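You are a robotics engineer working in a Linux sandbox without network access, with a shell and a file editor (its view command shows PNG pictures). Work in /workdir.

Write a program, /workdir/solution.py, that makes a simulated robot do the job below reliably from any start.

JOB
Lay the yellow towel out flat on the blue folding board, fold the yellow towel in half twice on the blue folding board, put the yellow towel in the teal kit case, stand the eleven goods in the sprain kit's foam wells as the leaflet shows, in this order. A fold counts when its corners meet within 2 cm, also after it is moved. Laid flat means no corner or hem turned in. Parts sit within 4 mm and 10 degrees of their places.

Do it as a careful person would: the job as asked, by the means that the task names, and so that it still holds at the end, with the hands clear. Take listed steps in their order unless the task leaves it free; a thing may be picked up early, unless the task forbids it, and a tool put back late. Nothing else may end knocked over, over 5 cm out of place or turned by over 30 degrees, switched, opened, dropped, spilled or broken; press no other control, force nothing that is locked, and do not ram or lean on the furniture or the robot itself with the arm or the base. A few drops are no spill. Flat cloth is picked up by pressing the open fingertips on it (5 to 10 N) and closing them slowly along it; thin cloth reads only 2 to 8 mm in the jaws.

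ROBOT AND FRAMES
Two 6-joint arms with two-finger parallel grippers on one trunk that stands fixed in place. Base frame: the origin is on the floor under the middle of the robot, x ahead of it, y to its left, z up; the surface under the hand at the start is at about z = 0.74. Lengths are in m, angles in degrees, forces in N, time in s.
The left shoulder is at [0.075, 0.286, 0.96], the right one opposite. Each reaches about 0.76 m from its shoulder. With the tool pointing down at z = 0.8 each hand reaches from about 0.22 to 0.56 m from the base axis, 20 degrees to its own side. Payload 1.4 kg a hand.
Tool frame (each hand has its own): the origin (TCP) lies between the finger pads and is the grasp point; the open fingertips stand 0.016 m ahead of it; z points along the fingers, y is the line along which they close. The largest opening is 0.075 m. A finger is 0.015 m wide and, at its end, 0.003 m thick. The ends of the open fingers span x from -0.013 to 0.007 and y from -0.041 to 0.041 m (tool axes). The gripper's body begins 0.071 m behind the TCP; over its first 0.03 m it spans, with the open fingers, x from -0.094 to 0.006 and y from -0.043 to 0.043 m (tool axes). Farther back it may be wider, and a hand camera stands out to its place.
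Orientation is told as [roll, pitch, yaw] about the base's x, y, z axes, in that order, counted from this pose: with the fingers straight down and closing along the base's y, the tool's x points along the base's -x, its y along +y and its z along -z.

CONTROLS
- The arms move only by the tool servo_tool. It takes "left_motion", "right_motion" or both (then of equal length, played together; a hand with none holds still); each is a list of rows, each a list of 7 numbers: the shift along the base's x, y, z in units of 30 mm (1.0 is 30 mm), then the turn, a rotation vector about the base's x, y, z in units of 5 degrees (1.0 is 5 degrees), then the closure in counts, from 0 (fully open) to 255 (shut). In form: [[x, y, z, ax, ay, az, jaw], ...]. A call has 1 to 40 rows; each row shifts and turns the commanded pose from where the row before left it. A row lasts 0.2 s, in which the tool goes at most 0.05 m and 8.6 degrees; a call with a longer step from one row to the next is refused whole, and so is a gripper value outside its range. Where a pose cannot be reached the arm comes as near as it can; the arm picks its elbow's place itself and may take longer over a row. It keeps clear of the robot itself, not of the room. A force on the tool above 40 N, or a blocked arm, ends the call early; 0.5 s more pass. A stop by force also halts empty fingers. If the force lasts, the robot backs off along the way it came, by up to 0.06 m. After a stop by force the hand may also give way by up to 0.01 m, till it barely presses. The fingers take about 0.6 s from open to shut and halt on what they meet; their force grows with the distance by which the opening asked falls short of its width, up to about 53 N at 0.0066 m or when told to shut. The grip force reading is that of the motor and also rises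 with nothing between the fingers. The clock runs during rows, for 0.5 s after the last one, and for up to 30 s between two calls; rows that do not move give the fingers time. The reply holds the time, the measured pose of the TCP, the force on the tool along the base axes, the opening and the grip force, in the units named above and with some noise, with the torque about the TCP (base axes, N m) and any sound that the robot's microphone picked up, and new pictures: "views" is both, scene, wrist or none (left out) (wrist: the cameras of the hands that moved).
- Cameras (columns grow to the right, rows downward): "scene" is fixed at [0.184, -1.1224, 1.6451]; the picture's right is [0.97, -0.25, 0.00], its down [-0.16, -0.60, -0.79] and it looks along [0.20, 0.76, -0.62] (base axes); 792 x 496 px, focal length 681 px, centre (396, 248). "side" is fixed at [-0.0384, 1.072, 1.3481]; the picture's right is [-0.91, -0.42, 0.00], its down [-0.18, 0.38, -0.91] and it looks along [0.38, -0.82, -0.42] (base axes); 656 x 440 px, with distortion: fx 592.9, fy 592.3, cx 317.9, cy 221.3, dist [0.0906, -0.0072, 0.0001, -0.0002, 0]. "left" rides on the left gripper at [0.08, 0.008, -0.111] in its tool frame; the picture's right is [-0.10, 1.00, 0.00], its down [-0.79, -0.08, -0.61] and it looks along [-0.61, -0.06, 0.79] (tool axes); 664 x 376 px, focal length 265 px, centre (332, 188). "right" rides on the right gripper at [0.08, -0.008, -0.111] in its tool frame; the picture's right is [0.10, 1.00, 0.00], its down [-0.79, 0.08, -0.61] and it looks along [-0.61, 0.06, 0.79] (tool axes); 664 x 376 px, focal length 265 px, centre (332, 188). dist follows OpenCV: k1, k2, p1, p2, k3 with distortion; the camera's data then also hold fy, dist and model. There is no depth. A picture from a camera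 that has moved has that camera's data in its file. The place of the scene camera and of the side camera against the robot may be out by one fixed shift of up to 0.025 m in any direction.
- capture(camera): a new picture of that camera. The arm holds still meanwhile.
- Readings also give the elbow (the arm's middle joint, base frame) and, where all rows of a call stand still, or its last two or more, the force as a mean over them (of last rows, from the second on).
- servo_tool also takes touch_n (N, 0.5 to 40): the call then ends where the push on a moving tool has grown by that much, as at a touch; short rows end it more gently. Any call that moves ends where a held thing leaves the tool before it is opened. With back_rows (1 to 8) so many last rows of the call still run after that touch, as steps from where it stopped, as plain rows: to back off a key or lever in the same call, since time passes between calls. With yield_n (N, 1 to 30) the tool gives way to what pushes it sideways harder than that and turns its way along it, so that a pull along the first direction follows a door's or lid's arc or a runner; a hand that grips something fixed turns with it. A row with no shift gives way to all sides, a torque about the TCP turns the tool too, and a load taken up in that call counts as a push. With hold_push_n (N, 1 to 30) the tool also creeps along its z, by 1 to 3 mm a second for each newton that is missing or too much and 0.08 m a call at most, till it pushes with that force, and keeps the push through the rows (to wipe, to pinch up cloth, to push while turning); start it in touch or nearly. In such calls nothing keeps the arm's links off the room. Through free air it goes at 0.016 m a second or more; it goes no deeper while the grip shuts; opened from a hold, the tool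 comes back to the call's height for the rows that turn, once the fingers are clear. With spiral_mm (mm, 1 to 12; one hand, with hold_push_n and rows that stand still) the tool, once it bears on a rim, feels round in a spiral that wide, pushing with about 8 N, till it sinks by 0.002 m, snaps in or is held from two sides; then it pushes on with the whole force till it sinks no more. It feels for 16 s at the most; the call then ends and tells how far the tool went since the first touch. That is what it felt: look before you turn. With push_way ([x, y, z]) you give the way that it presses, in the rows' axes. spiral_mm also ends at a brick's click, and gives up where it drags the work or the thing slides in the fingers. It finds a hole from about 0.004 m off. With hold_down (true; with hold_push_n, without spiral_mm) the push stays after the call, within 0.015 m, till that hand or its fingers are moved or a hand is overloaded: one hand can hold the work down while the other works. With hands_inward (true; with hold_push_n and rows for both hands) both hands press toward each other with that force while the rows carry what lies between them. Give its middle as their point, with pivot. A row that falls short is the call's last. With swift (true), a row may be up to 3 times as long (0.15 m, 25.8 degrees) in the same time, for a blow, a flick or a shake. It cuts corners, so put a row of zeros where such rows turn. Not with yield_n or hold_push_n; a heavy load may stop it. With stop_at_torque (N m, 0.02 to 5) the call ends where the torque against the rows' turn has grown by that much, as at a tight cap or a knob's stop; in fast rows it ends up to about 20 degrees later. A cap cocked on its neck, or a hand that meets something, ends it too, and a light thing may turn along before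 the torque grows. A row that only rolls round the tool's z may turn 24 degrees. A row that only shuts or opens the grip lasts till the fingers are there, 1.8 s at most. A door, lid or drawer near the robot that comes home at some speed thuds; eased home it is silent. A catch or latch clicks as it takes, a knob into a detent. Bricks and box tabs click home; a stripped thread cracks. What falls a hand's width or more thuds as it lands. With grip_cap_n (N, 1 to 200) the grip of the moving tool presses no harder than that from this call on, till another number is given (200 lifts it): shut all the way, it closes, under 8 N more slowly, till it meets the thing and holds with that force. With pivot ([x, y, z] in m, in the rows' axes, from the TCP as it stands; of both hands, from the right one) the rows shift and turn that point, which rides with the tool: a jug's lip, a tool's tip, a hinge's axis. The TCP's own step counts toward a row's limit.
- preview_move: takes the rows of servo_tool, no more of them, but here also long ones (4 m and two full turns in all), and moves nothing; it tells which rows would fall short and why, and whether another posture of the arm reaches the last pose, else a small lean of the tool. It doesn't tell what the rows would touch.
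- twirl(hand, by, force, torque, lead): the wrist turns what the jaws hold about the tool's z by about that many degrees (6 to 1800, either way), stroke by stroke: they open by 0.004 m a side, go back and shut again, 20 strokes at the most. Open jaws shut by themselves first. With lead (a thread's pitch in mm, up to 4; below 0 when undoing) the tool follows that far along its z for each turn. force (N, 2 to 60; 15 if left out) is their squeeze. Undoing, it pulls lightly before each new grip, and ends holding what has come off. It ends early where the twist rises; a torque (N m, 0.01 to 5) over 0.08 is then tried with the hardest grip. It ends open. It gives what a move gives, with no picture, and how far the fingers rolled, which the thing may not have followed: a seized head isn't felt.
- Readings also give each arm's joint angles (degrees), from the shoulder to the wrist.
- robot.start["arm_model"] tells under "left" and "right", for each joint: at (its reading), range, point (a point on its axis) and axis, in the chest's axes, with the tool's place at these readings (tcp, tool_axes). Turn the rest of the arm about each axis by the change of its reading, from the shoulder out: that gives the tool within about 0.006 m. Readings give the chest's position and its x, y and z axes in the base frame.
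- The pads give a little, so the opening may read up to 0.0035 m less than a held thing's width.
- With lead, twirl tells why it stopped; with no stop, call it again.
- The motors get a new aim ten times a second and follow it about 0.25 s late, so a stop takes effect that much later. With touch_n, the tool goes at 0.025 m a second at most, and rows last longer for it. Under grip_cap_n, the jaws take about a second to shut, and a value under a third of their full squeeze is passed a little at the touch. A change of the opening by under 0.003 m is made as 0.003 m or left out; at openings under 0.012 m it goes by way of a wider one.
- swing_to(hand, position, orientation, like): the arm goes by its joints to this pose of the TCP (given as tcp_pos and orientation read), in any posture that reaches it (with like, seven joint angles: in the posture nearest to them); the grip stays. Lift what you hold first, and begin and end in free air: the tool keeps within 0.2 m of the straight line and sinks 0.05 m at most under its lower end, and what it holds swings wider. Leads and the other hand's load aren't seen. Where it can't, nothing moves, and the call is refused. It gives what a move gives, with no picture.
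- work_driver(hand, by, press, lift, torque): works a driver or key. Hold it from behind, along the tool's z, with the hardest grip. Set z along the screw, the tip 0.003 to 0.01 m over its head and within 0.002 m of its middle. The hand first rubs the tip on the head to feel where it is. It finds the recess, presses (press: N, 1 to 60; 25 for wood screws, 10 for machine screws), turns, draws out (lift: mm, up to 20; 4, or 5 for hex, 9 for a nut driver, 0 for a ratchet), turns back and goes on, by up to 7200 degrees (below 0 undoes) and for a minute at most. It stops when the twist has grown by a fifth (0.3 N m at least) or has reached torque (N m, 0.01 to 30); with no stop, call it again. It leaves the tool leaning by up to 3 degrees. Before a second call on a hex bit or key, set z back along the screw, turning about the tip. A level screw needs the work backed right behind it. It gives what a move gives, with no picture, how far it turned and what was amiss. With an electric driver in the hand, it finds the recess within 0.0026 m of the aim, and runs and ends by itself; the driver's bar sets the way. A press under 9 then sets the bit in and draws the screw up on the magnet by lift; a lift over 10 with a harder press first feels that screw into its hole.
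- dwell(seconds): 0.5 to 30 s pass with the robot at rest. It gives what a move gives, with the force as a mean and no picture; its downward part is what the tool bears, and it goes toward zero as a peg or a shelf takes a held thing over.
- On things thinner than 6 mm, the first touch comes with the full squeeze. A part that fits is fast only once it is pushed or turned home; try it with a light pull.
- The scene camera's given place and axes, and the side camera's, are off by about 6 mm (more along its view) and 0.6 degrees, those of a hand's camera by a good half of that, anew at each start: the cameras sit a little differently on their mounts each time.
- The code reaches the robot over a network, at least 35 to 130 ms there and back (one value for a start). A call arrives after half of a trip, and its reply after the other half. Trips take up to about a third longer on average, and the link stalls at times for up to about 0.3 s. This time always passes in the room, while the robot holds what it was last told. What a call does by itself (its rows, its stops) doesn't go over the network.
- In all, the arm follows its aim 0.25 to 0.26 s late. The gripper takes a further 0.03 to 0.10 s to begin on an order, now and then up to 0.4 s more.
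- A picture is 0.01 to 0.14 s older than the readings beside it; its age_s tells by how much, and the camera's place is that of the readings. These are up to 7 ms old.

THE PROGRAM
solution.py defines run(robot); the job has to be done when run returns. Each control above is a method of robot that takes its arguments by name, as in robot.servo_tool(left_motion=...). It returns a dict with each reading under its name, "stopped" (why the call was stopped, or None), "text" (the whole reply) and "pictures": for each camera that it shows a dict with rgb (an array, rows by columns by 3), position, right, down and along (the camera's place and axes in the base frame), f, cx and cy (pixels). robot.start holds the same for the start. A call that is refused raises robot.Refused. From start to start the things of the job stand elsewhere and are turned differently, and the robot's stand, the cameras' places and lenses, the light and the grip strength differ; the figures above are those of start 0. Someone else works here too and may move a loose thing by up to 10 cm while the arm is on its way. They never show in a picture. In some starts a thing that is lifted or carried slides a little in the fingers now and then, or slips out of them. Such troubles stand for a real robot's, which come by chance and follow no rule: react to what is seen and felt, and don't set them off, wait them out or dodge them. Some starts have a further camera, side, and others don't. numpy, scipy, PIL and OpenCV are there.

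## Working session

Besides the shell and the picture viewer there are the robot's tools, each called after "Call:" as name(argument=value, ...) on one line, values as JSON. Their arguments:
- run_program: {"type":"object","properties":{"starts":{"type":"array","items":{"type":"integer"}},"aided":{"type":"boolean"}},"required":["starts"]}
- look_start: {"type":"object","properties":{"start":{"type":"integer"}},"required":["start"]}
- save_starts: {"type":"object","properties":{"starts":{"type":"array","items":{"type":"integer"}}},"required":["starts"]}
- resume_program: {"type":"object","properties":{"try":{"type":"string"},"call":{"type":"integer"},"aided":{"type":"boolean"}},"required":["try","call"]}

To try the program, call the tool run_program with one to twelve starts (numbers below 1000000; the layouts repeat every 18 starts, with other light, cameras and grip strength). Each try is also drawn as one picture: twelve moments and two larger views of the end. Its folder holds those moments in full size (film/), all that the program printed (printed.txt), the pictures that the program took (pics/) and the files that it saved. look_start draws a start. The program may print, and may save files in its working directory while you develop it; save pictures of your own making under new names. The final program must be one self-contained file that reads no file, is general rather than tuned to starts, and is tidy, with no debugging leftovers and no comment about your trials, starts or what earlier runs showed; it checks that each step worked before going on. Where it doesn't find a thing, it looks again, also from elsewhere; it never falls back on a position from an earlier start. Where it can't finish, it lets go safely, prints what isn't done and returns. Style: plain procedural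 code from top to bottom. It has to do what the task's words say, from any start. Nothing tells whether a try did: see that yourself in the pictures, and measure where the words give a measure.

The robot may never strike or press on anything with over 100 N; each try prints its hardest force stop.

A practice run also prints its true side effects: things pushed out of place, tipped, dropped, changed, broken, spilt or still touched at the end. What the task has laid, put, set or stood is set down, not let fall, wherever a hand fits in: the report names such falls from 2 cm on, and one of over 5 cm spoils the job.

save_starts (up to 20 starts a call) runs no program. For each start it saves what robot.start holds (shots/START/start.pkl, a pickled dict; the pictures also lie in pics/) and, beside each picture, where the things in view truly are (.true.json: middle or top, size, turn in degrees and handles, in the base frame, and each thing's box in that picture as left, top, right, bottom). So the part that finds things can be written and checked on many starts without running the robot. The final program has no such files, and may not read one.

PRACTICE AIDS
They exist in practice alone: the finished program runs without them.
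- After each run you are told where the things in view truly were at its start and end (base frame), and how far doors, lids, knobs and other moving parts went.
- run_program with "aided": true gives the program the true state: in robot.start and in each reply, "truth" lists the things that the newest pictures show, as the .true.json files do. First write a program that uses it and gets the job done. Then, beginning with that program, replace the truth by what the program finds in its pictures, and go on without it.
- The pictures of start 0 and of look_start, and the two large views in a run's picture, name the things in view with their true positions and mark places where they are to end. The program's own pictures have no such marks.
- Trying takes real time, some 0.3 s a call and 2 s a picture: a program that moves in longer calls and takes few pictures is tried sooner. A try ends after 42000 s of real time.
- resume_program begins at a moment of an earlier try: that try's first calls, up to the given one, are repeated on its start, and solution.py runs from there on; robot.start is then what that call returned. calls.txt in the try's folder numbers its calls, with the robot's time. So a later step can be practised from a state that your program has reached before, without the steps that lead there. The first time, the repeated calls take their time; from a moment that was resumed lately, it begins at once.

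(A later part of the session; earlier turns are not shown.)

```bash
cd /workdir && cat src/a_core.py src/c_move.py
```

```text
"""Flatten and fold the towel, put it in the sprain kit's case, and stand the goods in their wells.

Lengths are in metres and angles in radians. A pose is a pair (position, rotation matrix) in the base frame.
"""
from functools import cache
from types import SimpleNamespace

import cv2
import numpy as np
from scipy import ndimage
from scipy.optimize import least_squares
from scipy.spatial.transform import Rotation

DEG = np.pi / 180
UP = np.array([0.0, 0.0, 1.0])
HANDS = ("left", "right")
SIDE = {"left": 1, "right": -1}
OTHER = {"left": "right", "right": "left"}

# The arms and their hands.
SHOULDER_UP = 0.0409
SHOULDER = np.array([0.02, 0.0, 0.0])
UPPER_ARM = np.array([0.0, 0.0, 0.264])
FOREARM = np.array([0.245, 0.0, 0.06])
WRIST = np.array([0.074, 0.0, 0.0])
HAND = np.array([0.1663, 0.0, -0.044])
STRAIGHT = -np.arctan2(FOREARM[0], FOREARM[2])
TOOL_AXES = np.array([[0.0, 0.0, 1.0], [0.0, 1.0, 0.0], [-1.0, 0.0, 0.0]])
POINTING_DOWN = np.diag([-1.0, 1.0, -1.0])
FINGERTIPS = np.array([0.004, 0.0, 0.016])
OPEN = 0.075
JOINT_FRICTION = np.array([0.3, 1.7, 1.05, 1.35, 1.05, 1.15]) * DEG
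STIFFNESS = np.array([80, 80, 80, 20, 20, 20])
BEAM_MIDDLE, BEAM_HALF = np.array([0.04, 0.0, 0.82]), np.array([0.122, 0.435, 0.034])
HOME = np.array([0, 15, 0, 72, 0, 0]) * DEG

# The table, the board and the case. The case's x runs from the towel's bay to the foam.
TABLE_Z = 0.74
BOARD_HALF, BOARD_Z = np.array([0.1883, 0.2083]), 0.746
CASE_HALF, RIM_Z, FOAM_Z, FLOOR_Z = np.array([0.168, 0.110]), 0.763, 0.7575, 0.744
BAY_MIDDLE, BAY_HALF = np.array([-0.0625, 0.0]), np.array([0.102, 0.106])
WELL_PLAY = 0.001

# Half the width (and half the depth, for the box) and the height of each kind of goods.
GOODS = {
    "bandage": (0.021, 0.050),
    "jar": (0.0195, 0.041),
    "can": (0.0175, 0.090),
    "roll": (0.021, 0.025),
    "box": (0.011, 0.055),
    "vial": (0.008, 0.052),
}
BOX_HALF = np.array([0.020, 0.011])

# The leaflet's plan, in its order: which kind goes where in the case.
WELLS = [
    ("bandage", (0.135, 0.0795)), ("bandage", (0.135, 0.0265)),
    ("jar", (0.135, -0.0787)), ("can", (0.135, -0.0265)),
    ("roll", (0.076, 0.0795)), ("roll", (0.076, 0.0265)),
    ("box", (0.076, -0.0177)),
    ("vial", (0.0911, -0.0568)), ("vial", (0.0911, -0.0878)),
    ("vial", (0.0611, -0.0568)), ("vial", (0.0611, -0.0878)),
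]

S = SimpleNamespace()


class Stuck(Exception):
    """A step cannot be finished."""


class Missed(Exception):
    """A grip did not take, or did not hold."""


# ---------------------------------------------------------------------------------------------- geometry

def rotation(axis, angle):
    """Rotation matrices about the x, y or z axis."""
    i, j = (axis + 1) % 3, (axis + 2) % 3
    m = np.zeros(np.shape(angle) + (3, 3))
    m[..., axis, axis] = 1
    m[..., i, i] = m[..., j, j] = np.cos(angle)
    m[..., j, i] = np.sin(angle)
    m[..., i, j] = -m[..., j, i]
    return m


def rot_x(a):
    return rotation(0, a)


def rot_y(a):
    return rotation(1, a)


def rot_z(a):
    return rotation(2, a)


def turned(axes, v):
    return (axes @ np.asarray(v, float)[..., None])[..., 0]


def stack(*parts):
    return np.stack(np.broadcast_arrays(*parts), -1)


def combinations(*options):
    return [grid.ravel() for grid in np.meshgrid(*options, indexing="ij")]


def turn_of(vector):
    return cv2.Rodrigues(np.asarray(vector, float))[0]


def vector_of(turn):
    return Rotation.from_matrix(turn).as_rotvec()


def wrap(a, period=2 * np.pi):
    return (a + period / 2) % period - period / 2


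def norm(v):
    return np.linalg.norm(v, axis=-1)


def unit(v):
    return v / (norm(v)[..., None] + 1e-12)


def heading_of(v):
    return np.arctan2(v[..., 1], v[..., 0])


def direction(a):
    return np.stack([np.cos(a), np.sin(a)], -1)


def at_height(xy, z):
    xy = np.asarray(xy, float)[..., :2]
    return np.concatenate([xy, np.broadcast_to(z, xy.shape[:-1])[..., None]], -1)


def from_frame(frame, xy):
    """Points given in a level frame (x, y, yaw), in the base frame."""
    return np.asarray(xy)[..., :2] @ rot_z(frame[2])[:2, :2].T + frame[:2]


def to_frame(frame, xy):
    return (np.asarray(xy)[..., :2] - frame[:2]) @ rot_z(frame[2])[:2, :2]


def outside_box(xy, half):
    """Signed distance from a centred rectangle or box."""
    d = np.abs(xy) - half
    return norm(np.maximum(d, 0)) + np.minimum(d.max(-1), 0)


def attitude(heading, tilt):
    """Tool axes that close on a level line across `heading`, the fingers leaning that way by `tilt`."""
    return rot_z(heading) @ rot_y(-tilt) @ POINTING_DOWN


def blend(a, b, share):
    return a[0] + (b[0] - a[0]) * share, turn_of(vector_of(b[1] @ a[1].T) * share) @ a[1]


# -------------------------------------------------------------------------------------------- kinematics

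def arm_points(hand, q):
    """The elbow, the two wrist joints and the TCP, with the tool's axes, for one set of joint angles or many."""
    swing, pitches = rot_z(q[..., 0]), np.cumsum(q[..., 1:4], -1)
    upper, fore, wrist = (swing @ rot_y(pitches[..., i]) for i in range(3))
    tool = wrist @ rot_z(q[..., 4]) @ rot_x(q[..., 5])
    elbow = S.base[hand] + swing @ SHOULDER + upper @ UPPER_ARM
    joint = elbow + fore @ FOREARM
    centre = joint + wrist @ WRIST
    return elbow, joint, centre, centre + tool @ HAND, tool @ TOOL_AXES


def forward(hand, q):
    return arm_points(hand, q)[3:]


def inverse(hand, pose):
    """The joint angles for one pose or many; the elbow comes out straight where it is too far."""
    tool = pose[1] @ TOOL_AXES.T
    centre = pose[0] - S.base[hand] - tool @ HAND
    swing = heading_of(centre)
    m = rot_z(-swing) @ tool
    pitch, yaw = np.arctan2(-m[..., 2, 0], m[..., 0, 0]), np.arcsin(np.clip(m[..., 1, 0], -1, 1))
    roll = np.arctan2(-m[..., 1, 2], m[..., 1, 1])
    out = norm(centre[..., :2]) - SHOULDER[0] - WRIST[0] * np.cos(pitch)
    up = centre[..., 2] + WRIST[0] * np.sin(pitch)
    a, b = norm(UPPER_ARM), norm(FOREARM)
    bend = np.arccos(np.clip((out ** 2 + up ** 2 - a ** 2 - b ** 2) / (2 * a * b), -1, 1))
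    shoulder = np.arctan2(out, up) - np.arctan2(b * np.sin(bend), a + b * np.cos(bend))
    elbow = bend + STRAIGHT
    return stack(swing, shoulder, elbow, pitch - shoulder - elbow, yaw, roll)


def jacobian(hand, q):
    places = forward(hand, q + np.vstack([np.zeros(6), 1e-6 * np.eye(6)]))[0]
    return (places[1:] - places[0]).T / 1e-6


def joints_for(hand, pose):
    """The motor angles that put the real tool at a pose."""
    part = S.x[PART[hand]]
    q = inverse(hand, (pose[0] - part[SHIFT], pose[1]))
    return q - joint_errors(part, q, S.play[hand]) - S.slack[hand]


def room_of(hand, q):
    """How far the joints stay from their ends and the elbow from being stretched."""
    low, high = S.limits[hand]
    return np.minimum(np.minimum(q - low, high - q).min(-1), 0.36 * (q[..., 2] - STRAIGHT - 11 * DEG))


def tool_pose(hand):
    return real_pose(hand, S.x[PART[hand]], S.q[hand], S.play[hand], S.slack[hand])


def bearing(hand, xy):
    return heading_of(np.asarray(xy)[..., :2] - S.base[hand][:2])


def opening(hand):
    return S.reply[hand + "_gripper_width"]


def read_pose(reply, hand):
    turn = Rotation.from_euler("xyz", reply[hand + "_orientation"], degrees=True).as_matrix()
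    return np.array(reply[hand + "_tcp_pos"]), turn @ POINTING_DOWN


def take_readings(reply):
    S.reply = reply
    S.q = {hand: inverse(hand, read_pose(reply, hand)) for hand in HANDS}


def set_up(robot):
    S.__dict__.clear()
    S.robot, S.base, S.limits, S.play, S.jaw, S.aim, S.friction, S.doubt = robot, {}, {}, {}, {}, {}, {}, {}
    for hand in HANDS:
        model = robot.start["arm_model"][hand]
        S.base[hand] = np.round(robot.start["chest position"], 3) + model["point"][0] + SHOULDER_UP * UP
        ends = (np.delete(model["range"], 2, 0).T - [0, 0, 90, 0, 90, 0]) * DEG
        S.limits[hand] = np.sort(ends * [-SIDE[hand], 1, 1, 1, SIDE[hand], -SIDE[hand]], 0)
        S.play[hand], S.jaw[hand], S.aim[hand] = np.zeros(6), OPEN, read_pose(robot.start, hand)
        S.friction[hand] = JOINT_FRICTION.copy()
        S.doubt[hand] = np.eye(2) * (0.2 * JOINT_FRICTION[:, None, None]) ** 2
    take_readings(robot.start)


# ------------------------------------------------------------------------------------------------ motion
# The joints stick, so each one is aimed ahead of its goal by its friction. A small filter for each joint
# keeps track of that friction and of where the motors are aimed.

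def jaw_count(width):
    return float(np.clip(255 * (1 - width / OPEN), 0, 255))


def rows_for(hand, path, widths, push):
    """Rows that lead the motors along a path of joint angles, and how far each joint last turns one way."""
    q, friction, rows, run = S.q[hand], S.friction[hand], [], np.zeros(6)
    give = push @ jacobian(hand, q) / STIFFNESS
    play = np.clip((inverse(hand, S.aim[hand]) - q) / friction, -1, 1)
    beyond = inverse(hand, S.aim[hand]) - q - play * friction
    for goal, width in zip(path, widths):
        play = np.clip(play + (goal - q) / (0.06 * DEG), -1, 1)
        run = np.where(run * (goal - q) >= 0, run, 0) + goal - q
        beyond = np.where(goal == q, beyond, give)
        q, last, S.aim[hand] = goal, S.aim[hand], forward(hand, goal + friction * play + beyond)
        turn = vector_of(S.aim[hand][1] @ last[1].T)
        rows.append([*(S.aim[hand][0] - last[0]) / 0.03, *turn / (5 * DEG), jaw_count(width)])
    return np.array(rows), run


def learn_friction(hand, run, travel):
    aim, ways = inverse(hand, S.aim[hand]), np.sign(run)
    for j in np.flatnonzero(np.abs(run) > 0.3 * DEG):
        change = min(travel[j] / (15 * DEG), 1) + 0.05
        doubt = S.doubt[hand][j] + np.diag([1, 0.2]) * change * (0.2 * JOINT_FRICTION[j]) ** 2
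        slope = np.array([1, ways[j]])
        gain = doubt @ slope / (slope @ doubt @ slope + (0.04 * DEG + 0.07 * JOINT_FRICTION[j]) ** 2)
        surprise = aim[j] - S.q[hand][j] - ways[j] * S.friction[hand][j]
        change = np.clip(gain[1] * surprise, -0.15 * JOINT_FRICTION[j], 0.15 * JOINT_FRICTION[j])
        S.friction[hand][j] = np.clip(S.friction[hand][j] + change, 0.5 * JOINT_FRICTION[j], 1.5 * JOINT_FRICTION[j])
        S.doubt[hand][j] = doubt - np.outer(gain, slope @ doubt)
        aim[j] -= gain[0] * surprise
    S.aim[hand] = forward(hand, aim)


def split_rows(rows):
    """The same motion, with every row that is too long for one step cut into parts."""
    sizes = np.max([np.maximum(norm(r[:, :3]) / 1.6, norm(r[:, 3:6]) / 1.65) for r in rows.values()], 0)
    parts = np.maximum(np.ceil(sizes), 1).astype(int)
    return {hand: np.repeat(r / np.c_[np.tile(parts[:, None], 6), np.ones(len(r))], parts, 0)
            for hand, r in rows.items()}


def send(rows, **options):
    """Play rows for one hand or both; tells whether they ran to their end."""
    rows = split_rows(rows)
    for first in range(0, len(next(iter(rows.values()))), 40):
        motions = {hand + "_motion": r[first:first + 40].tolist() for hand, r in rows.items()}
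        take_readings(S.robot.servo_tool(**motions, **options))
        if S.reply["stopped"] or "out of reach" in S.reply["text"]:
            return False
    return True


def follow(paths, widths=None, free=True, pushes=None, **options):
    """Move one hand or both along paths of joint angles, with the openings and pushes that go with them."""
    rows, runs, before = {}, {}, S.q
    for hand, path in paths.items():
        width = np.broadcast_to((widths or {}).get(hand, S.jaw[hand]), len(path))
        rows[hand], runs[hand] = rows_for(hand, path, width, pushes[hand] if pushes else np.zeros(3))
        S.jaw[hand] = width[-1]
    done = send(rows, **options)
    for hand, run in runs.items():
        S.play[hand] = np.where(np.abs(run) > 0.3 * DEG, np.sign(run), S.play[hand])
        if not done:
            S.aim[hand] = forward(hand, S.q[hand] + (0 if S.reply["stopped"] else S.friction[hand] * S.play[hand]))
        if not done or "hold_push_n" in options:
            S.doubt[hand][:, 0, 0] += (2 * DEG) ** 2
        elif free and not pushes:
            learn_friction(hand, run, np.abs(S.q[hand] - before[hand]))
    return done


def pursue(paths, widths=None, **options):
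    """Follow paths to their ends, going on where an arm only lags, and swerving where it comes too near the robot."""
    paths = {hand: np.array(path) for hand, path in paths.items()}
    widths = {hand: np.broadcast_to((widths or {}).get(hand, S.jaw[hand]), len(path)) for hand, path in paths.items()}
    for _ in range(5):
        if follow(paths, widths, **options):
            return True
        stop = S.reply["stopped"]
        if stop and "blocked" not in stop and "left the tool" not in stop:
            break
        if any(S.jaw[hand] == 0 and opening(hand) < 0.001 for hand in paths):
            break
        reached = sum(norm(path - S.q[hand]) for hand, path in paths.items()).argmin() + (not stop)
        if not stop and all(norm(forward(hand, path[-1])[0] - forward(hand, S.q[hand])[0]) < 0.02
                            for hand, path in paths.items()):
            return True
        for hand, path in paths.items():
            paths[hand], widths[hand] = path[min(reached, len(path) - 1):], widths[hand][min(reached, len(path) - 1):]
            if "robot's body" in S.reply["text"]:
                fading = np.maximum(1 - np.arange(len(paths[hand])) / 8, 0)[:, None]
                paths[hand] = paths[hand] + fading * (np.linalg.pinv(jacobian(hand, S.q[hand])) @ [0.012, 0, 0])
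    return False


def shares_of(length, stride, ease):
    """How far along a way each row ends; the last rows get shorter when easing out."""
    last = [step for step in (0.002, 0.006, 0.015) if ease and step < stride]
    while sum(last) >= length and last:
        last.pop()
    count = int(np.ceil((length - sum(last)) / stride + 1e-9))
    return np.cumsum([(length - sum(last)) / count + 1e-9] * count + last[::-1]) / (length + 1e-9 * count)


def way_between(hand, a, b):
    """The length of a move, in which turns of the tool and of the joints count as well."""
    turns = np.abs(joints_for(hand, b) - joints_for(hand, a)) * [0.3, 0.4, 0.35, 0.3, 0.3, 0.3]
    return max(norm(b[0] - a[0]), 0.3 * norm(vector_of(b[1] @ a[1].T)), turns.max())


def paths_through(plans, stride):
    """Joint paths for one hand or both in straight lines through their poses, `stride` at most in each row."""
    now = {hand: tool_pose(hand) for hand in plans}
    paths = {hand: [] for hand in plans}
    legs = list(zip(*plans.values()))
    for poses, leg_stride in zip(legs, np.broadcast_to(stride, len(legs))):
        length = max(way_between(hand, now[hand], pose) for hand, pose in zip(plans, poses))
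        for hand, pose in zip(plans, poses):
            shares = shares_of(length, leg_stride, poses is legs[-1])
            paths[hand] += [joints_for(hand, blend(now[hand], pose, share)) for share in shares]
            now[hand] = pose
    return paths


def glide(plans, stride=0.03, widths=None, **options):
    return follow(paths_through(plans, stride), widths, **options)


def settle(poses, within):
    """Aim again for as long as the hands stand too far beside their poses."""
    for _ in range(3):
        off = {hand: [pose] for hand, pose in poses.items() if norm((pose[0] - tool_pose(hand)[0])[:2]) > within}
        if not off or not glide(off, 0.01):
            break


def swing(poses, widths=None):
    """Move one hand or both through free air, each joint evenly."""
    length = max(way_between(hand, tool_pose(hand), pose) for hand, pose in poses.items())
    shares = shares_of(length, 0.04, True)[:, None]
    return follow({hand: S.q[hand] + (joints_for(hand, pose) - S.q[hand]) * shares
                   for hand, pose in poses.items()}, widths)


def work_jaws(widths, **options):
    """Change the openings row by row while the hands stay where they are."""
    return follow({hand: [S.q[hand]] * len(widths[hand]) for hand in widths}, widths, **options)


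def bear_down(hands, force):
    """Aim the motors so that the hands press straight down on what they touch, without sliding."""
    rows = {}
    for hand in hands:
        give = -force * jacobian(hand, S.q[hand])[2] / STIFFNESS + S.friction[hand] * np.eye(6)[1]
        last, S.aim[hand] = S.aim[hand], forward(hand, S.q[hand] + give)
        step = np.r_[(S.aim[hand][0] - last[0]) / 0.03, vector_of(S.aim[hand][1] @ last[1].T) / (5 * DEG)]
        rows[hand] = np.tile(np.r_[step / 3, jaw_count(S.jaw[hand])], (3, 1))
    send(rows)


def shifted(pose, shift):
    return pose[0] + shift, pose[1]


def look(camera):
    picture = S.robot.capture(camera=camera)["pictures"][camera]
    if camera in HANDS:
        tcp, axes = read_pose(S.reply, camera)
        place, turn = S.mount[camera]
        S.mount[camera] = place + np.clip(axes.T @ (picture["position"] - tcp) - place, -7e-4, 7e-4) / 5, turn
    view = make_view(camera, picture)
    locate(view)
    if camera in HANDS:
        S.slack[camera] = view.slack[:6]
    return view


# ---------------------------------------------------------------------------------------- choosing poses

def strain_of(hand, q):
    """A cost for postures near the joints' ends or with a stretched elbow."""
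    room = room_of(hand, q)
    return np.where(room > 1.5 * DEG, np.maximum(1 - room / (14 * DEG), 0) ** 2, np.inf)


def leaning(heading, toward, tilt, roll=0.0):
    """Tool axes that close across `heading`, rolled about it, with the fingers leaning toward another heading."""
    return rot_z(toward) @ rot_y(-tilt) @ rot_z(heading - toward) @ rot_x(roll) @ POINTING_DOWN


def hand_corners(hand, width):
    """Points that bound a hand and its camera, in the tool's axes, without the fingertips."""
    finger = np.vstack([(FINGER[:8] + FINGER[4:12]) / 2, FINGER[4:]]) + [0, width / 2, 0]
    camera = S.mount[hand][0] + stack(*combinations(*[(-0.012, 0.012)] * 3))
    return np.vstack([finger, finger * [1, -1, 1], PALM, camera])


def furniture_gap(points):
    """The free distance from points down to the board or the case's rim, and ahead to the leaflet."""
    over_case = outside_box(to_frame(S.x[CASE], points), CASE_HALF) < 0.008
    ahead = S.x[BOARD][0] + BOARD_HALF[0] + 0.02 + 0.35 * (points[..., 2] - TABLE_Z) - points[..., 0]
    return np.minimum(points[..., 2] - np.where(over_case, RIM_Z, BOARD_Z), ahead).min(-1)


def easiest(hand, tip, axes, cost, width, other=None):
    """The easiest of these tool axes for having the fingertips at a point; gives the pose and its cost."""
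    places = np.broadcast_to(tip - axes @ FINGERTIPS, axes.shape[:-1])
    q = joints_for(hand, (places, axes))
    cost = cost + 2 * strain_of(hand, q)
    best = np.argsort(cost)[:600]
    corners = places[best, None] + hand_corners(hand, width) @ axes[best].transpose(0, 2, 1)
    if other is not None:
        gap = arm_gap(hand, q[best], other)
        cost[best] += np.where(gap > -0.04, np.minimum(gap / 0.03, 0) ** 2, np.inf)
    cost[best[(furniture_gap(corners) < 0.003) | (body_gap(hand, q[best]) < 0)]] = np.inf
    best = best[cost[best].argmin()]
    return (places[best], axes[best]), cost[best]


def pose_for_tip(hand, tip, heading, roll=0.0, tilt=10 * DEG):
    """The easiest pose with the fingertips at a point, closing about across a heading, and its cost."""
    turns, leans, tilts = combinations(np.arange(-90, 91, 10) * DEG, np.array([-25, 0, 25]) * DEG,
                                       np.arange(-45, 88, 3) * DEG)
    axes = leaning(heading + turns, bearing(hand, tip) + leans, tilts, roll)
    return easiest(hand, tip, axes, turns ** 2 + 0.3 * leans ** 2 + 0.7 * (tilts - tilt) ** 2, 0.03)


def tip_of(hand):
    tcp, axes = tool_pose(hand)
    return tcp + axes @ FINGERTIPS


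def heading_now(hand):
    return heading_of(tool_pose(hand)[1][:, 1]) - np.pi / 2


def roll_now(hand):
    return np.arcsin(tool_pose(hand)[1][2, 1])


def sight_error(camera, points):
    """About how far off points on the table come out when seen from a camera's place."""
    sight = camera - points
    steep = np.maximum(sight[..., 2] / norm(sight), 0.05)
    return np.hypot(0.0045 * norm(sight), 0.004 * np.sqrt(1 - steep ** 2)) / steep


def viewpoint(hand, points, lowest, tried=()):
    """A pose from which a hand's camera sees as many of the points as it can, closely and steeply."""
    middle = (points.min(0) + points.max(0)) / 2
    turns, tilts, distances, columns, rows = combinations(
        np.arange(-90, 91, 22.5) * DEG, np.arange(-24, 66, 8) * DEG, np.geomspace(0.17, 0.6, 9),
        [-0.6, 0, 0.6], [-0.45, -0.2])
    axes = attitude(bearing(hand, middle) + turns, tilts)
    place, turn = camera_mount(hand, S.x)
    cameras = middle - turned(axes @ turn, unit(stack(columns, rows, 1))) * distances[:, None]
    places = cameras - axes @ place
    q = joints_for(hand, (places, axes))
    fit = np.isfinite(strain_of(hand, q)) & (np.minimum(places[:, 2], cameras[:, 2] - 0.02) > lowest)
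    fit &= (body_gap(hand, q) > 0.02) & (arm_gap(hand, q, S.q[OTHER[hand]]) > 0)
    fit &= np.all([norm(places - place) > 0.04 for place in tried], 0)
    if not fit.any():
        raise Stuck("there is no place to look from")
    axes, places, cameras, q = axes[fit], places[fit], cameras[fit, None], q[fit]
    local = (points - cameras) @ axes @ turn
    uv = S.lens[hand][1] + S.lens[hand][0] * local[..., :2] / np.maximum(local[..., 2:], 1e-3)
    hidden = grow(hand_outline(hand, OPEN), 6).astype(np.float32)
    seen = in_sight(SimpleNamespace(centre=S.lens[hand][1], hidden=hidden), uv) & (uv[..., 1] > 10)
    seen &= ~behind_beam(cameras, points)
    errors = np.where(seen, np.minimum(sight_error(cameras, points), 0.009), 0.012).mean(1)
    best = (errors / 0.002 + strain_of(hand, q) + 0.15 * np.abs(q - S.q[hand]).max(1)).argmin()
    return places[best], axes[best]


def arm_balls(hand, q):
    """The centres of balls that roughly cover an arm: its forearm, its wrist, its hand and its camera."""
    elbow, joint, centre, tcp, axes = arm_points(hand, q)
    links = [elbow + (joint - elbow) * share for share in (0, 0.25, 0.5, 0.75, 1)] + [centre]
    parts = [(-0.044, 0, -0.115), (-0.044, 0, -0.06), (-0.01, 0.04, -0.015), (-0.01, -0.04, -0.015), S.mount[hand][0]]
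    return np.stack(links + [tcp + axes @ part for part in parts], -2)


def arm_gap(hand, q, other_q):
    """How much closer an arm in these postures may come to the other arm with room to spare."""
    radii = np.array([0.12, 0.12, 0.11, 0.1, 0.1, 0.1, 0.085, 0.085, 0.055, 0.055, 0.045])
    apart = norm(arm_balls(hand, q)[..., None, :] - arm_balls(OTHER[hand], other_q))
    return (apart - radii - radii[:, None]).min((-1, -2))


def body_gap(hand, q):
    """How much closer a hand in these postures may come to the robot's beam, post and shoulder."""
    centres, radii = arm_balls(hand, q)[..., 5:, :], np.array([0.06, 0.055, 0.068, 0.03, 0.03, 0.042])
    shoulder = centres - S.base[hand]
    shoulder[..., 2] = np.maximum(shoulder[..., 2] - 0.05, 0)
    gaps = [outside_box(centres - BEAM_MIDDLE, BEAM_HALF), norm(centres[..., :2]) - 0.05, norm(shoulder) - 0.056]
    return (np.min(gaps, 0) - radii).min(-1)


def rest_pose(hand):
    heading = 40 * DEG * SIDE[hand]
    return at_height(S.base[hand][:2] + 0.27 * direction(heading), 1.02), attitude(heading, 10 * DEG)


def travel(hand, pose, width=None):
    """Go to a pose through free air, first rising if the hand is low; tells whether it got there."""
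    if tool_pose(hand)[0][2] < BOARD_Z + 0.08:
        glide({hand: [shifted(tool_pose(hand), (BOARD_Z + 0.11 - tool_pose(hand)[0][2]) * UP)]})
    return swing({hand: pose}, None if width is None else {hand: width})


def park(hand):
    """Take a hand out of the way, moving the other one first if that hinders it."""
    if norm(tool_pose(hand)[0] - rest_pose(hand)[0]) > 0.03 and not travel(hand, rest_pose(hand), OPEN):
        for each in (OTHER[hand], hand):
            travel(each, rest_pose(each), OPEN)


def look_at(hand, points, lowest, tried):
    """A picture of some points from a place that has not been tried yet."""
    pose = viewpoint(hand, points, lowest, tried)
    tried.append(pose[0])
    travel(hand, pose, 0 if S.held else OPEN)
    return look(hand)


def patch(middle, half):
    return level_grid(middle, half, np.min(half) / 3).reshape(-1, 2)


def find_case(hand):
    """Make sure of the case's place with a hand's camera."""
    tried = []
    for _ in range(4):
        view = look_at(hand, at_height(from_frame(S.x[CASE], patch((0, 0), CASE_HALF + 0.02)), RIM_Z), 0.93, tried)
        if not view.case_seen:
            views = [view, look("scene")]
            S.x[CASE] = rough_place(views, CASE_HALF, FOAM_Z, "teal", S.x[CASE][2] + np.arange(-60, 61, 5) * DEG)
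            S.cov[CASE, CASE] += np.diag([0.02, 0.02, 0.1]) ** 2
            locate(view)
        if view.case_seen:
            return view
    raise Stuck("the case is not to be found")
```

```bash
cd /workdir && cat src/b_sight.py
```

```text
# ---------------------------------------------------------------------------------------------- pictures

def sample(image, uv):
    """Bilinear values of an image at pixel positions."""
    flat = (uv.reshape(-1, 2) - 0.5).clip(-9, 9999).astype(np.float32)
    count = len(flat)
    grid = np.resize(flat, (count // 512 + 1, 512, 2)) if count else np.zeros((1, 1, 2), np.float32)
    values = cv2.remap(image.astype(np.float32, copy=False), grid, None, cv2.INTER_LINEAR,
                       borderMode=cv2.BORDER_REPLICATE)
    return values.reshape(-1, *image.shape[2:])[:count].reshape(uv.shape[:-1] + image.shape[2:])


def project(view, points):
    local = (points - view.pose[0]) @ view.pose[1]
    return view.centre + view.f * local[..., :2] / np.maximum(local[..., 2:], 1e-3)


def rays(view, uv):
    return at_height((uv - view.centre) / view.f, 1.0) @ view.pose[1].T


def on_level(view, uv, z):
    """Where the rays through these pixels meet a height."""
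    ray = rays(view, uv)
    return view.pose[0] + ray * ((z - view.pose[0][2]) / np.minimum(ray[..., 2], -1e-3))[..., None]


def in_sight(view, uv):
    """Which pixel positions lie in the picture and are not hidden by the camera's own hand."""
    inside = (uv > 1).all(-1) & (uv < 2 * view.centre - 1).all(-1)
    return inside & (sample(view.hidden, uv) == 0)


def pixels_of(mask):
    return np.argwhere(mask)[:, ::-1] + 0.5


def grow(mask, pixels):
    disc = cv2.getStructuringElement(cv2.MORPH_ELLIPSE, (2 * abs(pixels) + 1,) * 2)
    return (cv2.dilate if pixels > 0 else cv2.erode)(mask.astype(np.uint8), disc) > 0


def table_colour(view):
    """The colour of the bare table top in a picture."""
    uv = np.mgrid[2:2 * view.centre[0]:4, 2:2 * view.centre[1]:4].reshape(2, -1).T
    xy = on_level(view, uv, TABLE_Z)[:, :2]
    rgb = sample(view.rgb, uv[outside_box(xy - [0.5, 0], [0.3, 0.6]) < 0]) + 2
    rgb = rgb[(np.abs(np.log(rgb / rgb[:, 1:2]) - [0, 0, -0.1]) < [0.16, 1, 0.2]).all(1)]
    if len(rgb) < 50:
        return None
    return np.median(rgb[rgb[:, 1] >= np.percentile(rgb[:, 1], 75)], 0)


def hand_outline(hand, width):
    """The part of a wrist picture that the hand hides at an opening."""
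    camera = SimpleNamespace(pose=camera_mount(hand, S.x), f=S.lens[hand][0], centre=S.lens[hand][1])
    mask = np.zeros((2 * camera.centre[::-1]).astype(int), np.uint8)
    parts = [(FINGER + [0, width / 2, 0]) * [1, side, 1] for side in (1, -1)] + [PALM]
    for part in parts:
        for first in range(0, len(part) - 4, 4):
            cv2.fillConvexPoly(mask, cv2.convexHull(project(camera, part[first:first + 8]).astype(np.int32)), 1)
    return grow(mask, 4 if hand in S.fingers_seen else 12).astype(np.float32)


def paint(view):
    """Sort a view's pixels by their colours."""
    red, green, blue = np.moveaxis(view.shade, 2, 0)
    view.warm, view.cool, view.light = np.log(red / green), np.log(blue / green), green
    warm, cool = view.warm, view.cool
    view.blue = (cool > 0.27) & (warm > -0.33) & (warm < 0) & (green > 0.15) & (green < 0.7)
    view.teal = (warm < -0.3) & (cool > 0.04) & (cool < 0.3) & (green > 0.2)
    view.yellow = (cool < -0.25) & (warm > -0.06) & (warm < 0.2) & (green > 0.1)
    view.bare = (np.abs(warm - 0.02) < 0.13) & (cool > -0.25) & (cool < 0.09) & (green > 0.33)
    view.pale = (np.abs(warm) < 0.12) & (np.abs(cool) < 0.16) & (green > 0.55)
    view.foamy, view.likeness = np.minimum(1.3 * red - 0.3 * green, 0.5), {}


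def make_view(camera, picture):
    """A picture with its camera's pose and its colours taken against the table's."""
    view = SimpleNamespace(camera=camera, f=picture["f"], centre=np.array([picture["cx"], picture["cy"]]))
    view.rgb = picture["rgb"].astype(np.float32)
    if camera in HANDS:
        place, axes = given_pose(picture)
        axes = axes @ S.mount[camera][1].T
        view.q, view.play = inverse(camera, (place - axes @ S.mount[camera][0], axes)), S.play[camera].copy()
        view.hidden = hand_outline(camera, opening(camera))
    else:
        view.hidden = np.zeros(view.rgb.shape[:2], np.float32)
    view.slack = np.zeros(SLACK.size)
    view.pose = camera_pose(view, S.x, view.slack)
    table = table_colour(view)
    if camera not in S.white:
        S.white[camera] = table if table is not None else np.array([190.0, 190.0, 170.0])
    white = S.white[camera]
    exposure = np.clip(table[1] / white[1], 0.7, 1.4) if table is not None else 1.0
    view.shade = (cv2.GaussianBlur(view.rgb, (0, 0), 0.7) + 2) / (white * exposure).astype(np.float32)
    paint(view)
    if camera in HANDS and camera not in S.fingers_seen and opening(camera) > 0.07:
        see_fingers(view)
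        view.pose = camera_pose(view, S.x, view.slack)
    return view


def level_grid(middle, half, step):
    """Points of a level grid; rows run along x and columns along y."""
    x, y = (np.arange(-h, h + step / 2, step) for h in np.broadcast_to(half, 2))
    return np.stack(np.meshgrid(x, y, indexing="ij"), -1) + np.asarray(middle)[:2]


# ------------------------------------------------------------------------------------------- calibration
# One Kalman filter holds the places of the board and the case, each arm's joint errors and camera mount,
# and the scene camera's error. Every picture of the board's or the case's edges refines it.

BOARD, CASE = slice(0, 3), slice(3, 6)
PART = {"left": slice(6, 28), "right": slice(28, 50), "scene": slice(50, 56)}
OFFSET, BACKLASH, DROOP, SHIFT = slice(0, 6), slice(6, 12), 12, slice(13, 16)
MOUNT_TURN, MOUNT_SHIFT = slice(16, 19), slice(19, 22)
ARM_MEAN = np.r_[np.zeros(6), np.array([-0.05, -0.05, 0, -0.2, -0.15, -0.25, 0.6]) * DEG, np.zeros(9)]
ARM_SPREAD = np.r_[np.array([0.7, 0.7, 0.7, 3.5, 2.5, 4, 0.1, 0.1, 0.15, 0.2, 0.2, 0.2, 0.5]) * DEG,
                   [0.005] * 3, [0.45 * DEG] * 3, [0.004] * 3]
SCENE_SPREAD = np.r_[[0.7 * DEG] * 3, [0.016] * 3]
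SLACK = np.r_[np.array([0.1, 0.12, 0.15, 0.25, 0.25, 0.25]) * DEG, [0.0007] * 3]
FINGER = np.array([[x, y, z] for z, low, thick in ((0.016, -0.006, 0.003), (-0.013, -0.026, 0.011),
                                                   (-0.04, -0.07, 0.026), (-0.062, -0.094, 0.028))
                   for x, y in ((0.007, 0), (0.005, thick), (low, 0), (low, 0.003))])
PALM = np.array([[x, y, z] for z, y0 in ((-0.057, 0.036), (-0.072, 0.046), (-0.1, 0.046))
                 for x in (0.006, -0.094) for y in (-y0, y0)])
FINGER_EDGES = np.array([[(-0.023, 0.0002, -0.008), (-0.010, 0.0002, 0.010)],
                         [(0.0058, 0.0008, 0.0156), (0.0058, 0.0022, 0.0156)],
                         [(0.006, 0.0036, 0.013), (0.006, 0.0068, -0.006)]])


def joint_errors(part, q, play):
    droop = part[DROOP] * np.cos(q[..., 1:4].sum(-1, keepdims=True)) * np.eye(6)[3]
    return part[OFFSET] + part[BACKLASH] * play + droop


def real_pose(hand, part, q, play, slack):
    tcp, axes = forward(hand, q + joint_errors(part, q, play) + slack)
    return tcp + part[SHIFT], axes


def camera_mount(hand, x):
    part = x[PART[hand]]
    return S.mount[hand][0] + part[MOUNT_SHIFT], turn_of(part[MOUNT_TURN]) @ S.mount[hand][1]


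def camera_pose(view, x, slack):
    part = x[PART[view.camera]]
    if view.camera not in HANDS:
        place, axes = S.mount[view.camera]
        return place + part[3:], turn_of(part[:3]) @ axes
    tcp, axes = real_pose(view.camera, part, view.q, view.play, slack[:6])
    place, turn = camera_mount(view.camera, x)
    return tcp + axes @ place + slack[6:], axes @ turn


def given_pose(picture):
    axes = Rotation.from_matrix(np.c_[picture["right"], picture["down"], picture["along"]]).as_matrix()
    return np.array(picture["position"]), axes


def rectangle_edges(middle, half, count, extent):
    """Points and outward normals along a rectangle's sides."""
    along = np.linspace(-extent, extent, count)[:, None]
    normals = np.array([[1, 0], [-1, 0], [0, 1], [0, -1]])
    points = [middle + (normal + along * normal[::-1]) * half for normal in normals]
    return np.vstack(points), np.repeat(normals, count, 0)


def well_edges(kind, middle):
    if kind == "box":
        return rectangle_edges(middle, BOX_HALF + WELL_PLAY, 5, 0.7)
    count = 14 if kind == "vial" else 24
    normals = direction(np.arange(count) * 2 * np.pi / count)
    return middle + normals * (GOODS[kind][0] + WELL_PLAY), normals


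def picture_normals(view, points, normals):
    """Pixel positions of points on level edges, and the edges' outward normals in the picture."""
    uv = project(view, points)
    along = unit(project(view, points + 0.001 * np.cross(UP, normals)) - uv)
    across = np.stack([along[:, 1], -along[:, 0]], 1)
    return uv, across * np.sign(((project(view, points + 0.001 * normals) - uv) * across).sum(1))[:, None]


def edge_facing(view, points, normals):
    """Above zero where a level edge's normal points away from the camera."""
    sight = points - view.pose[0]
    return (sight[:, :2] * normals[:, :2]).sum(1) / np.abs(sight[:, 2])


def find_rise(profiles, steps):
    """Place and size of the steepest rise in each profile."""
    slope = profiles[:, 2:] - profiles[:, :-2]
    best, rows = slope[:, 1:-1].argmax(1) + 1, np.arange(len(slope))
    before, peak, after = slope[rows, best - 1], slope[rows, best], slope[rows, best + 1]
    shift = np.clip((before - after) / (2 * (before - 2 * peak + after) - 1e-9), -1, 1)
    return steps[best + 1] + shift * (steps[1] - steps[0]), peak


def outline_matches(view, frame, x, reach):
    """Pixels where the board's or the case's colour meets the table, each with the nearest model point."""
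    half, top, colour = (BOARD_HALF, BOARD_Z, view.blue) if frame is BOARD else (CASE_HALF, RIM_Z, view.teal)
    table = grow(grow(view.bare, -2), 2)
    patches = ndimage.label(~table & (view.hidden == 0))[0]
    within = project(view, at_height(from_frame(x[frame], level_grid((0, 0), 0.8 * half, 0.02)), top))
    within = within[in_sight(view, within) & (sample(colour, within) > 0.5)].astype(int)
    counts = np.bincount(patches[within[:, 1], within[:, 0]], minlength=patches.max() + 1)
    colour = colour & (counts > 0.15 * len(within))[patches]
    border = grow(grow(colour, -1) if frame is BOARD else colour, 3) & ~table & grow(table, 1)
    uv = pixels_of(border & (view.hidden == 0))
    local = to_frame(x[frame], on_level(view, uv, top))
    keep = np.flatnonzero(np.abs(outside_box(local, half)) < reach)
    keep = keep[::len(keep) // 120 + 1]
    uv, local = uv[keep], local[keep]
    side = np.eye(2)[(np.abs(local) - half).argmax(1)]
    normals = side * np.sign(local)
    local = local * (1 - side) + normals * half
    normals = at_height(normals, 0.0) @ rot_z(x[frame][2]).T
    points = at_height(from_frame(x[frame], local), top)
    points[edge_facing(view, points, normals) < 0, 2] = TABLE_Z + 0.001
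    return at_height(local, points[:, 2]), uv, picture_normals(view, points, normals)[1], len(uv)


def rim_matches(view, frame, x, reach):
    """The sharp edges near the board's outline, or near the far side of the case's rim."""
    half, top = (BOARD_HALF, BOARD_Z) if frame is BOARD else (CASE_HALF, RIM_Z)
    local, normals = rectangle_edges(0, half, *((30, 0.96) if frame is BOARD else (16, 0.85)))
    normals = at_height(normals, 0.0) @ rot_z(x[frame][2]).T
    points = at_height(from_frame(x[frame], local), top)
    near = edge_facing(view, points, normals) < 0.03
    points[near, 2] = TABLE_Z + 0.001
    uv, across = picture_normals(view, points, normals)
    steps = np.arange(-reach - 1.5, reach + 1.6, 0.5)
    lines = uv[:, None] + steps[:, None] * across[:, None]
    usable = in_sight(view, lines).all(1) & (sample(view.covered, uv) == 0) & ~(near & (frame is CASE))
    usable &= (sample(view.yellow, lines).max(1) == 0) & (sample(view.pale, lines[:, -1]) > 0.5)
    usable &= sample(view.pale, lines[:, 0]) < 0.5
    offset, size = find_rise(sample(view.shade[..., 0], lines), steps)
    good = usable & (size > 0.05) & (np.abs(offset) < reach)
    return at_height(local, points[:, 2])[good], (uv + across * offset[:, None])[good], across[good], usable.sum()


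def well_matches(view, frame, x, reach, slide=0):
    """The edges of the empty wells, after sliding their pattern by up to `slide` pixels to its best fit."""
    parts = [well_edges(*WELLS[i]) for i in range(len(WELLS)) if i not in S.filled or len(S.filled) == len(WELLS)]
    local, normals = (np.vstack(p) for p in zip(*parts))
    points = at_height(from_frame(x[frame], local), FOAM_Z)
    uv, across = picture_normals(view, points, at_height(normals, 0.0) @ rot_z(x[frame][2]).T)
    clear = sample(view.covered, uv) == 0
    if slide:
        spots = uv[clear] + level_grid((0, 0), slide, 1.5).reshape(-1, 1, 2)
        rise = sample(view.foamy, spots + 2.5 * across[clear]) - sample(view.foamy, spots - 2.5 * across[clear])
        votes = (np.clip(rise, -0.1, 0.1) * in_sight(view, spots)).sum(1)
        uv = uv + level_grid((0, 0), slide, 1.5).reshape(-1, 2)[votes.argmax()]
    steps = np.arange(-reach - 1.5, reach + 1.6, 0.5)
    lines = uv[:, None] + steps[:, None] * across[:, None]
    profiles = sample(view.foamy, lines)
    usable = clear & in_sight(view, lines).all(1) & (sample(view.yellow, lines).max(1) == 0)
    offset, size = find_rise(profiles, steps)
    good = usable & (size > 0.02) & (np.abs(offset) < reach)
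    return at_height(local, FOAM_Z)[good], (uv + across * offset[:, None])[good], across[good], usable.sum()


def silhouette(view, good):
    """The pixels that a good covers, or would cover if nothing stood before it."""
    points = good.foot + outline_points(good.kind) @ good.axes.T
    mask = np.zeros(view.rgb.shape[:2], np.uint8)
    if ((points - view.pose[0]) @ view.pose[1][:, 2]).min() > 0.01:
        cv2.fillConvexPoly(mask, cv2.convexHull((16 * project(view, points) - 8).astype(np.int32)), 1, shift=4)
    return mask > 0


def edge_rows(view, frame, x, matches):
    """Pixel misfits of matched edge points, with their slopes by the thing's place and the camera's motion."""
    local, uv, across, _ = matches
    points = at_height(from_frame(x[frame], local), local[:, 2])
    seen = project(view, points)
    depth = (points - view.pose[0]) @ view.pose[1][:, 2]
    slope = np.c_[across * view.f, -(across * (seen - view.centre)).sum(1)] @ view.pose[1].T / depth[:, None]
    by_place = np.c_[slope[:, :2], np.cross(points - at_height(x[frame], 0.0), slope)[:, 2]]
    by_camera = -np.c_[np.cross(points - view.pose[0], slope), slope]
    return ((seen - uv) * across).sum(1), by_place, by_camera


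def camera_slopes(view, z):
    """How the camera turns and shifts with each entry of the state and the slack."""
    size = len(S.x)
    slopes = np.zeros((6, len(z)))
    for i in [*range(size)[PART[view.camera]], *range(size, len(z))]:
        nudged = z + 1e-5 * (np.arange(len(z)) == i)
        place, axes = camera_pose(view, nudged[:size], nudged[size:])
        turn = axes @ view.pose[1].T
        slopes[:, i] = np.r_[turn[2, 1], turn[0, 2], turn[1, 0], place - view.pose[0]] / 1e-5
    return slopes


def fit_view(view, stages, case_spread, looseness):
    """Fit the state to a picture; gives the new state, its information and the share of edges that agree."""
    size = len(S.x)
    spread = S.cov.copy()
    spread[CASE, CASE] += np.diag(np.square([case_spread, case_spread, 5 * case_spread]))
    prior = np.diag(np.r_[np.zeros(size), (SLACK * looseness) ** -2.0])
    prior[:size, :size] = np.linalg.inv(spread)
    start = np.r_[S.x, np.zeros(SLACK.size)]
    z = start.copy()
    view.pose = camera_pose(view, z[:size], z[size:])
    for noise, searches in stages:
        matches = [(frame, search(view, frame, z, *limits)) for search, frame, *limits in searches]
        slopes = camera_slopes(view, z)
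        for _ in range(3):
            information, pull, agree = prior.copy(), prior @ (start - z), []
            for frame, found in matches:
                misfit, by_place, by_camera = edge_rows(view, frame, z, found)
                rows = by_camera @ slopes
                rows[:, frame] = by_place
                weight = 1 / (1 + (misfit / noise) ** 2) / (2.5 * noise) ** 2
                information += rows.T * weight @ rows
                pull -= rows.T @ (weight * misfit)
                agree.append(((np.abs(misfit) < 0.8).sum(), found[3]))
            z = z + np.linalg.solve(information, pull)
            view.pose = camera_pose(view, z[:size], z[size:])
    return z, information, np.array(agree), (z - start) @ prior @ (z - start)


def outline_stage(reach, noise):
    return noise, [(outline_matches, frame, reach) for frame in (BOARD, CASE)]


def edge_stage(reach, noise, slide=0):
    return noise, [(rim_matches, BOARD, reach), (rim_matches, CASE, reach), (well_matches, CASE, reach, slide)]


FINE_FIT = [edge_stage(4, 1.5, 9), edge_stage(3, 1), edge_stage(2.5, 0.5), edge_stage(2, 0.4)]
NEAR_FIT = [outline_stage(0.03, 6), outline_stage(0.015, 2), edge_stage(4, 2, 15)] + FINE_FIT
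WIDE_FIT = [outline_stage(0.09, 25), outline_stage(0.06, 12), outline_stage(0.04, 6)] + NEAR_FIT


def locate(view):
    """Refine the view's pose and the calibration by the edges in it; tells whether they agreed."""
    size = len(S.x)
    view.located = view.case_seen = False
    view.covered = grow(sum((silhouette(view, good) for good in S.goods), view.hidden) > 0, 5).astype(np.float32)
    tries = [(FINE_FIT, 0.0002, 1)] * (view.camera in S.known)
    tries += [(WIDE_FIT, 0.0002, 1), (NEAR_FIT, 0.003, 1), (WIDE_FIT, 0.03, 1), (WIDE_FIT, 0.0002, 12)]
    for stages, case_spread, looseness in tries:
        z, information, agree, surprise = fit_view(view, stages, case_spread, looseness)
        if agree[:, 0].sum() >= 25 and (agree[:, 0] >= 0.65 * agree[:, 1] - 8).all() and surprise < 45:
            S.x, S.cov = z[:size], np.linalg.inv(information)[:size, :size]
            view.slack, view.located, view.case_seen = z[size:], True, agree[1:, 0].sum() >= 30
            S.known.add(view.camera)
            break
    view.pose = camera_pose(view, S.x, view.slack)
    return view.located


def finger_pixels(view, x):
    """Points on the fingertips' outlines in a wrist picture, with their outward normals."""
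    camera = SimpleNamespace(pose=camera_mount(view.camera, x), f=view.f, centre=view.centre)
    points, normals = [], []
    for side in (1, -1):
        for a, b in project(camera, (FINGER_EDGES + [0, opening(view.camera) / 2, 0]) * [1, side, 1]):
            points.append(np.linspace(a, b, 6))
            normals.append(np.tile(side * unit(b - a)[::-1] * [1, -1], (6, 1)))
    return np.vstack(points), np.vstack(normals)


def see_fingers(view):
    """Refine a hand camera's mount by where the empty fingers show in its picture."""
    bright = np.log(np.minimum(view.shade.max(2), 0.5))
    uv, across = finger_pixels(view, S.x)
    slides = level_grid((0, 0), 15, 1.0).reshape(-1, 1, 2)
    rise = sample(bright, uv + slides + 2 * across) - sample(bright, uv + slides - 2 * across)
    steps = np.arange(-5, 5.1, 0.5)
    uv = uv + slides[np.clip(rise, -0.3, 0.3).sum(1).argmax()]
    offset, size = find_rise(sample(view.shade.max(2), uv[:, None] + steps[:, None] * across[:, None]), steps)
    seen, good = uv + across * offset[:, None], (size > 0.015) & (np.abs(offset) < 3.5)
    slopes = [finger_pixels(view, S.x + 1e-5 * nudge)[0] for nudge in np.eye(len(S.x))[PART[view.camera]][-6:]]
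    uv = finger_pixels(view, S.x)[0]
    rows = np.zeros((len(uv), len(S.x)))
    rows[:, PART[view.camera]][:, -6:] = ((np.array(slopes) - uv) * across).sum(2).T / 1e-5
    misfit, weight = ((seen - uv) * across).sum(1), good / 1.2 ** 2
    for _ in range(4):
        cov = np.linalg.inv(np.linalg.inv(S.cov) + rows.T * weight @ rows)
        change = cov @ rows.T @ (weight * misfit)
        left = misfit - rows @ change
        weight = good / (1 + (left / 0.5) ** 2) / 1.2 ** 2
    if ((np.abs(left) < 0.8) & good).reshape(6, 6).mean(1).min() > 0.6:
        S.x, S.cov = S.x + change, cov
        S.fingers_seen.add(view.camera)
        view.hidden = hand_outline(view.camera, opening(view.camera))


def rough_place(views, half, top, colour, yaws):
    """Slide the outline of the board or the case over the colours seen on the table."""
    step = 0.01
    grid = level_grid((0.5, 0), (0.6, 0.9), step)
    own, bare, dark = np.zeros((3,) + grid.shape[:2], np.float32)
    for view in views:
        uv = project(view, at_height(grid, top))
        own += sample(getattr(view, colour), uv) * in_sight(view, uv)
        bare += sample(view.pale, uv) * in_sight(view, uv)
        dark += sample((view.light < 0.5) & ~view.blue & ~view.teal & ~view.yellow, uv) * in_sight(view, uv)
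        bare += sample(view.blue & (colour != "blue"), uv) * in_sight(view, uv)
    best = (-np.inf,)
    for yaw in yaws:
        local = to_frame(np.array([0, 0, yaw]), level_grid((0, 0), 0.32, step))
        distance = outside_box(local, half)
        inside, around = distance < 0, (distance >= 0) & (distance < 0.04)
        foam = inside & (local[..., 0] > BAY_MIDDLE[0] + BAY_HALF[0]) & (colour == "teal")
        score = cv2.filter2D(own, -1, (inside - 0.7 * foam - around).astype(np.float32))
        score += cv2.filter2D(bare, -1, (0.3 * around - inside).astype(np.float32))
        score += cv2.filter2D(dark, -1, 0.4 * foam.astype(np.float32))
        cell = np.unravel_index(score.argmax(), score.shape)
        best = max(best, (score[cell], *grid[cell], yaw))
    if best[0] < 100:
        raise Stuck("the board or the case is not to be seen")
    return np.array(best[1:])


def begin_calibration(pictures):
    S.mount, S.lens, S.white, S.known, S.fingers_seen, S.filled = {}, {}, {}, set(), set(), set()
    S.slack, S.goods, S.held = {hand: np.zeros(6) for hand in HANDS}, [], None
    for camera in PART:
        picture = pictures[camera]
        place, axes = given_pose(picture)
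        tcp, tool = read_pose(S.reply, camera) if camera in HANDS else (np.zeros(3), np.eye(3))
        S.mount[camera] = tool.T @ (place - tcp), tool.T @ axes
        S.lens[camera] = picture["f"], np.array([picture["cx"], picture["cy"]])
    S.x = np.r_[np.zeros(6), ARM_MEAN, ARM_MEAN, np.zeros(6)]
    root = np.diag(np.r_[[0.05, 0.05, 0.15] * 2, ARM_SPREAD, ARM_SPREAD, SCENE_SPREAD])
    for hand in HANDS:
        root[PART[hand], PART[hand]][SHIFT, OFFSET] = -jacobian(hand, HOME) * ARM_SPREAD[OFFSET]
    S.cov = root @ root.T
    views = [make_view(camera, pictures[camera]) for camera in ("scene", "left", "right")]
    S.x[BOARD] = rough_place(views, BOARD_HALF, BOARD_Z, "blue", np.arange(-40, 41, 5) * DEG)
    S.x[CASE] = rough_place(views, CASE_HALF, FOAM_Z, "teal", np.arange(-180, 180, 5) * DEG)
    for view in views:
        locate(view)
    return views
```

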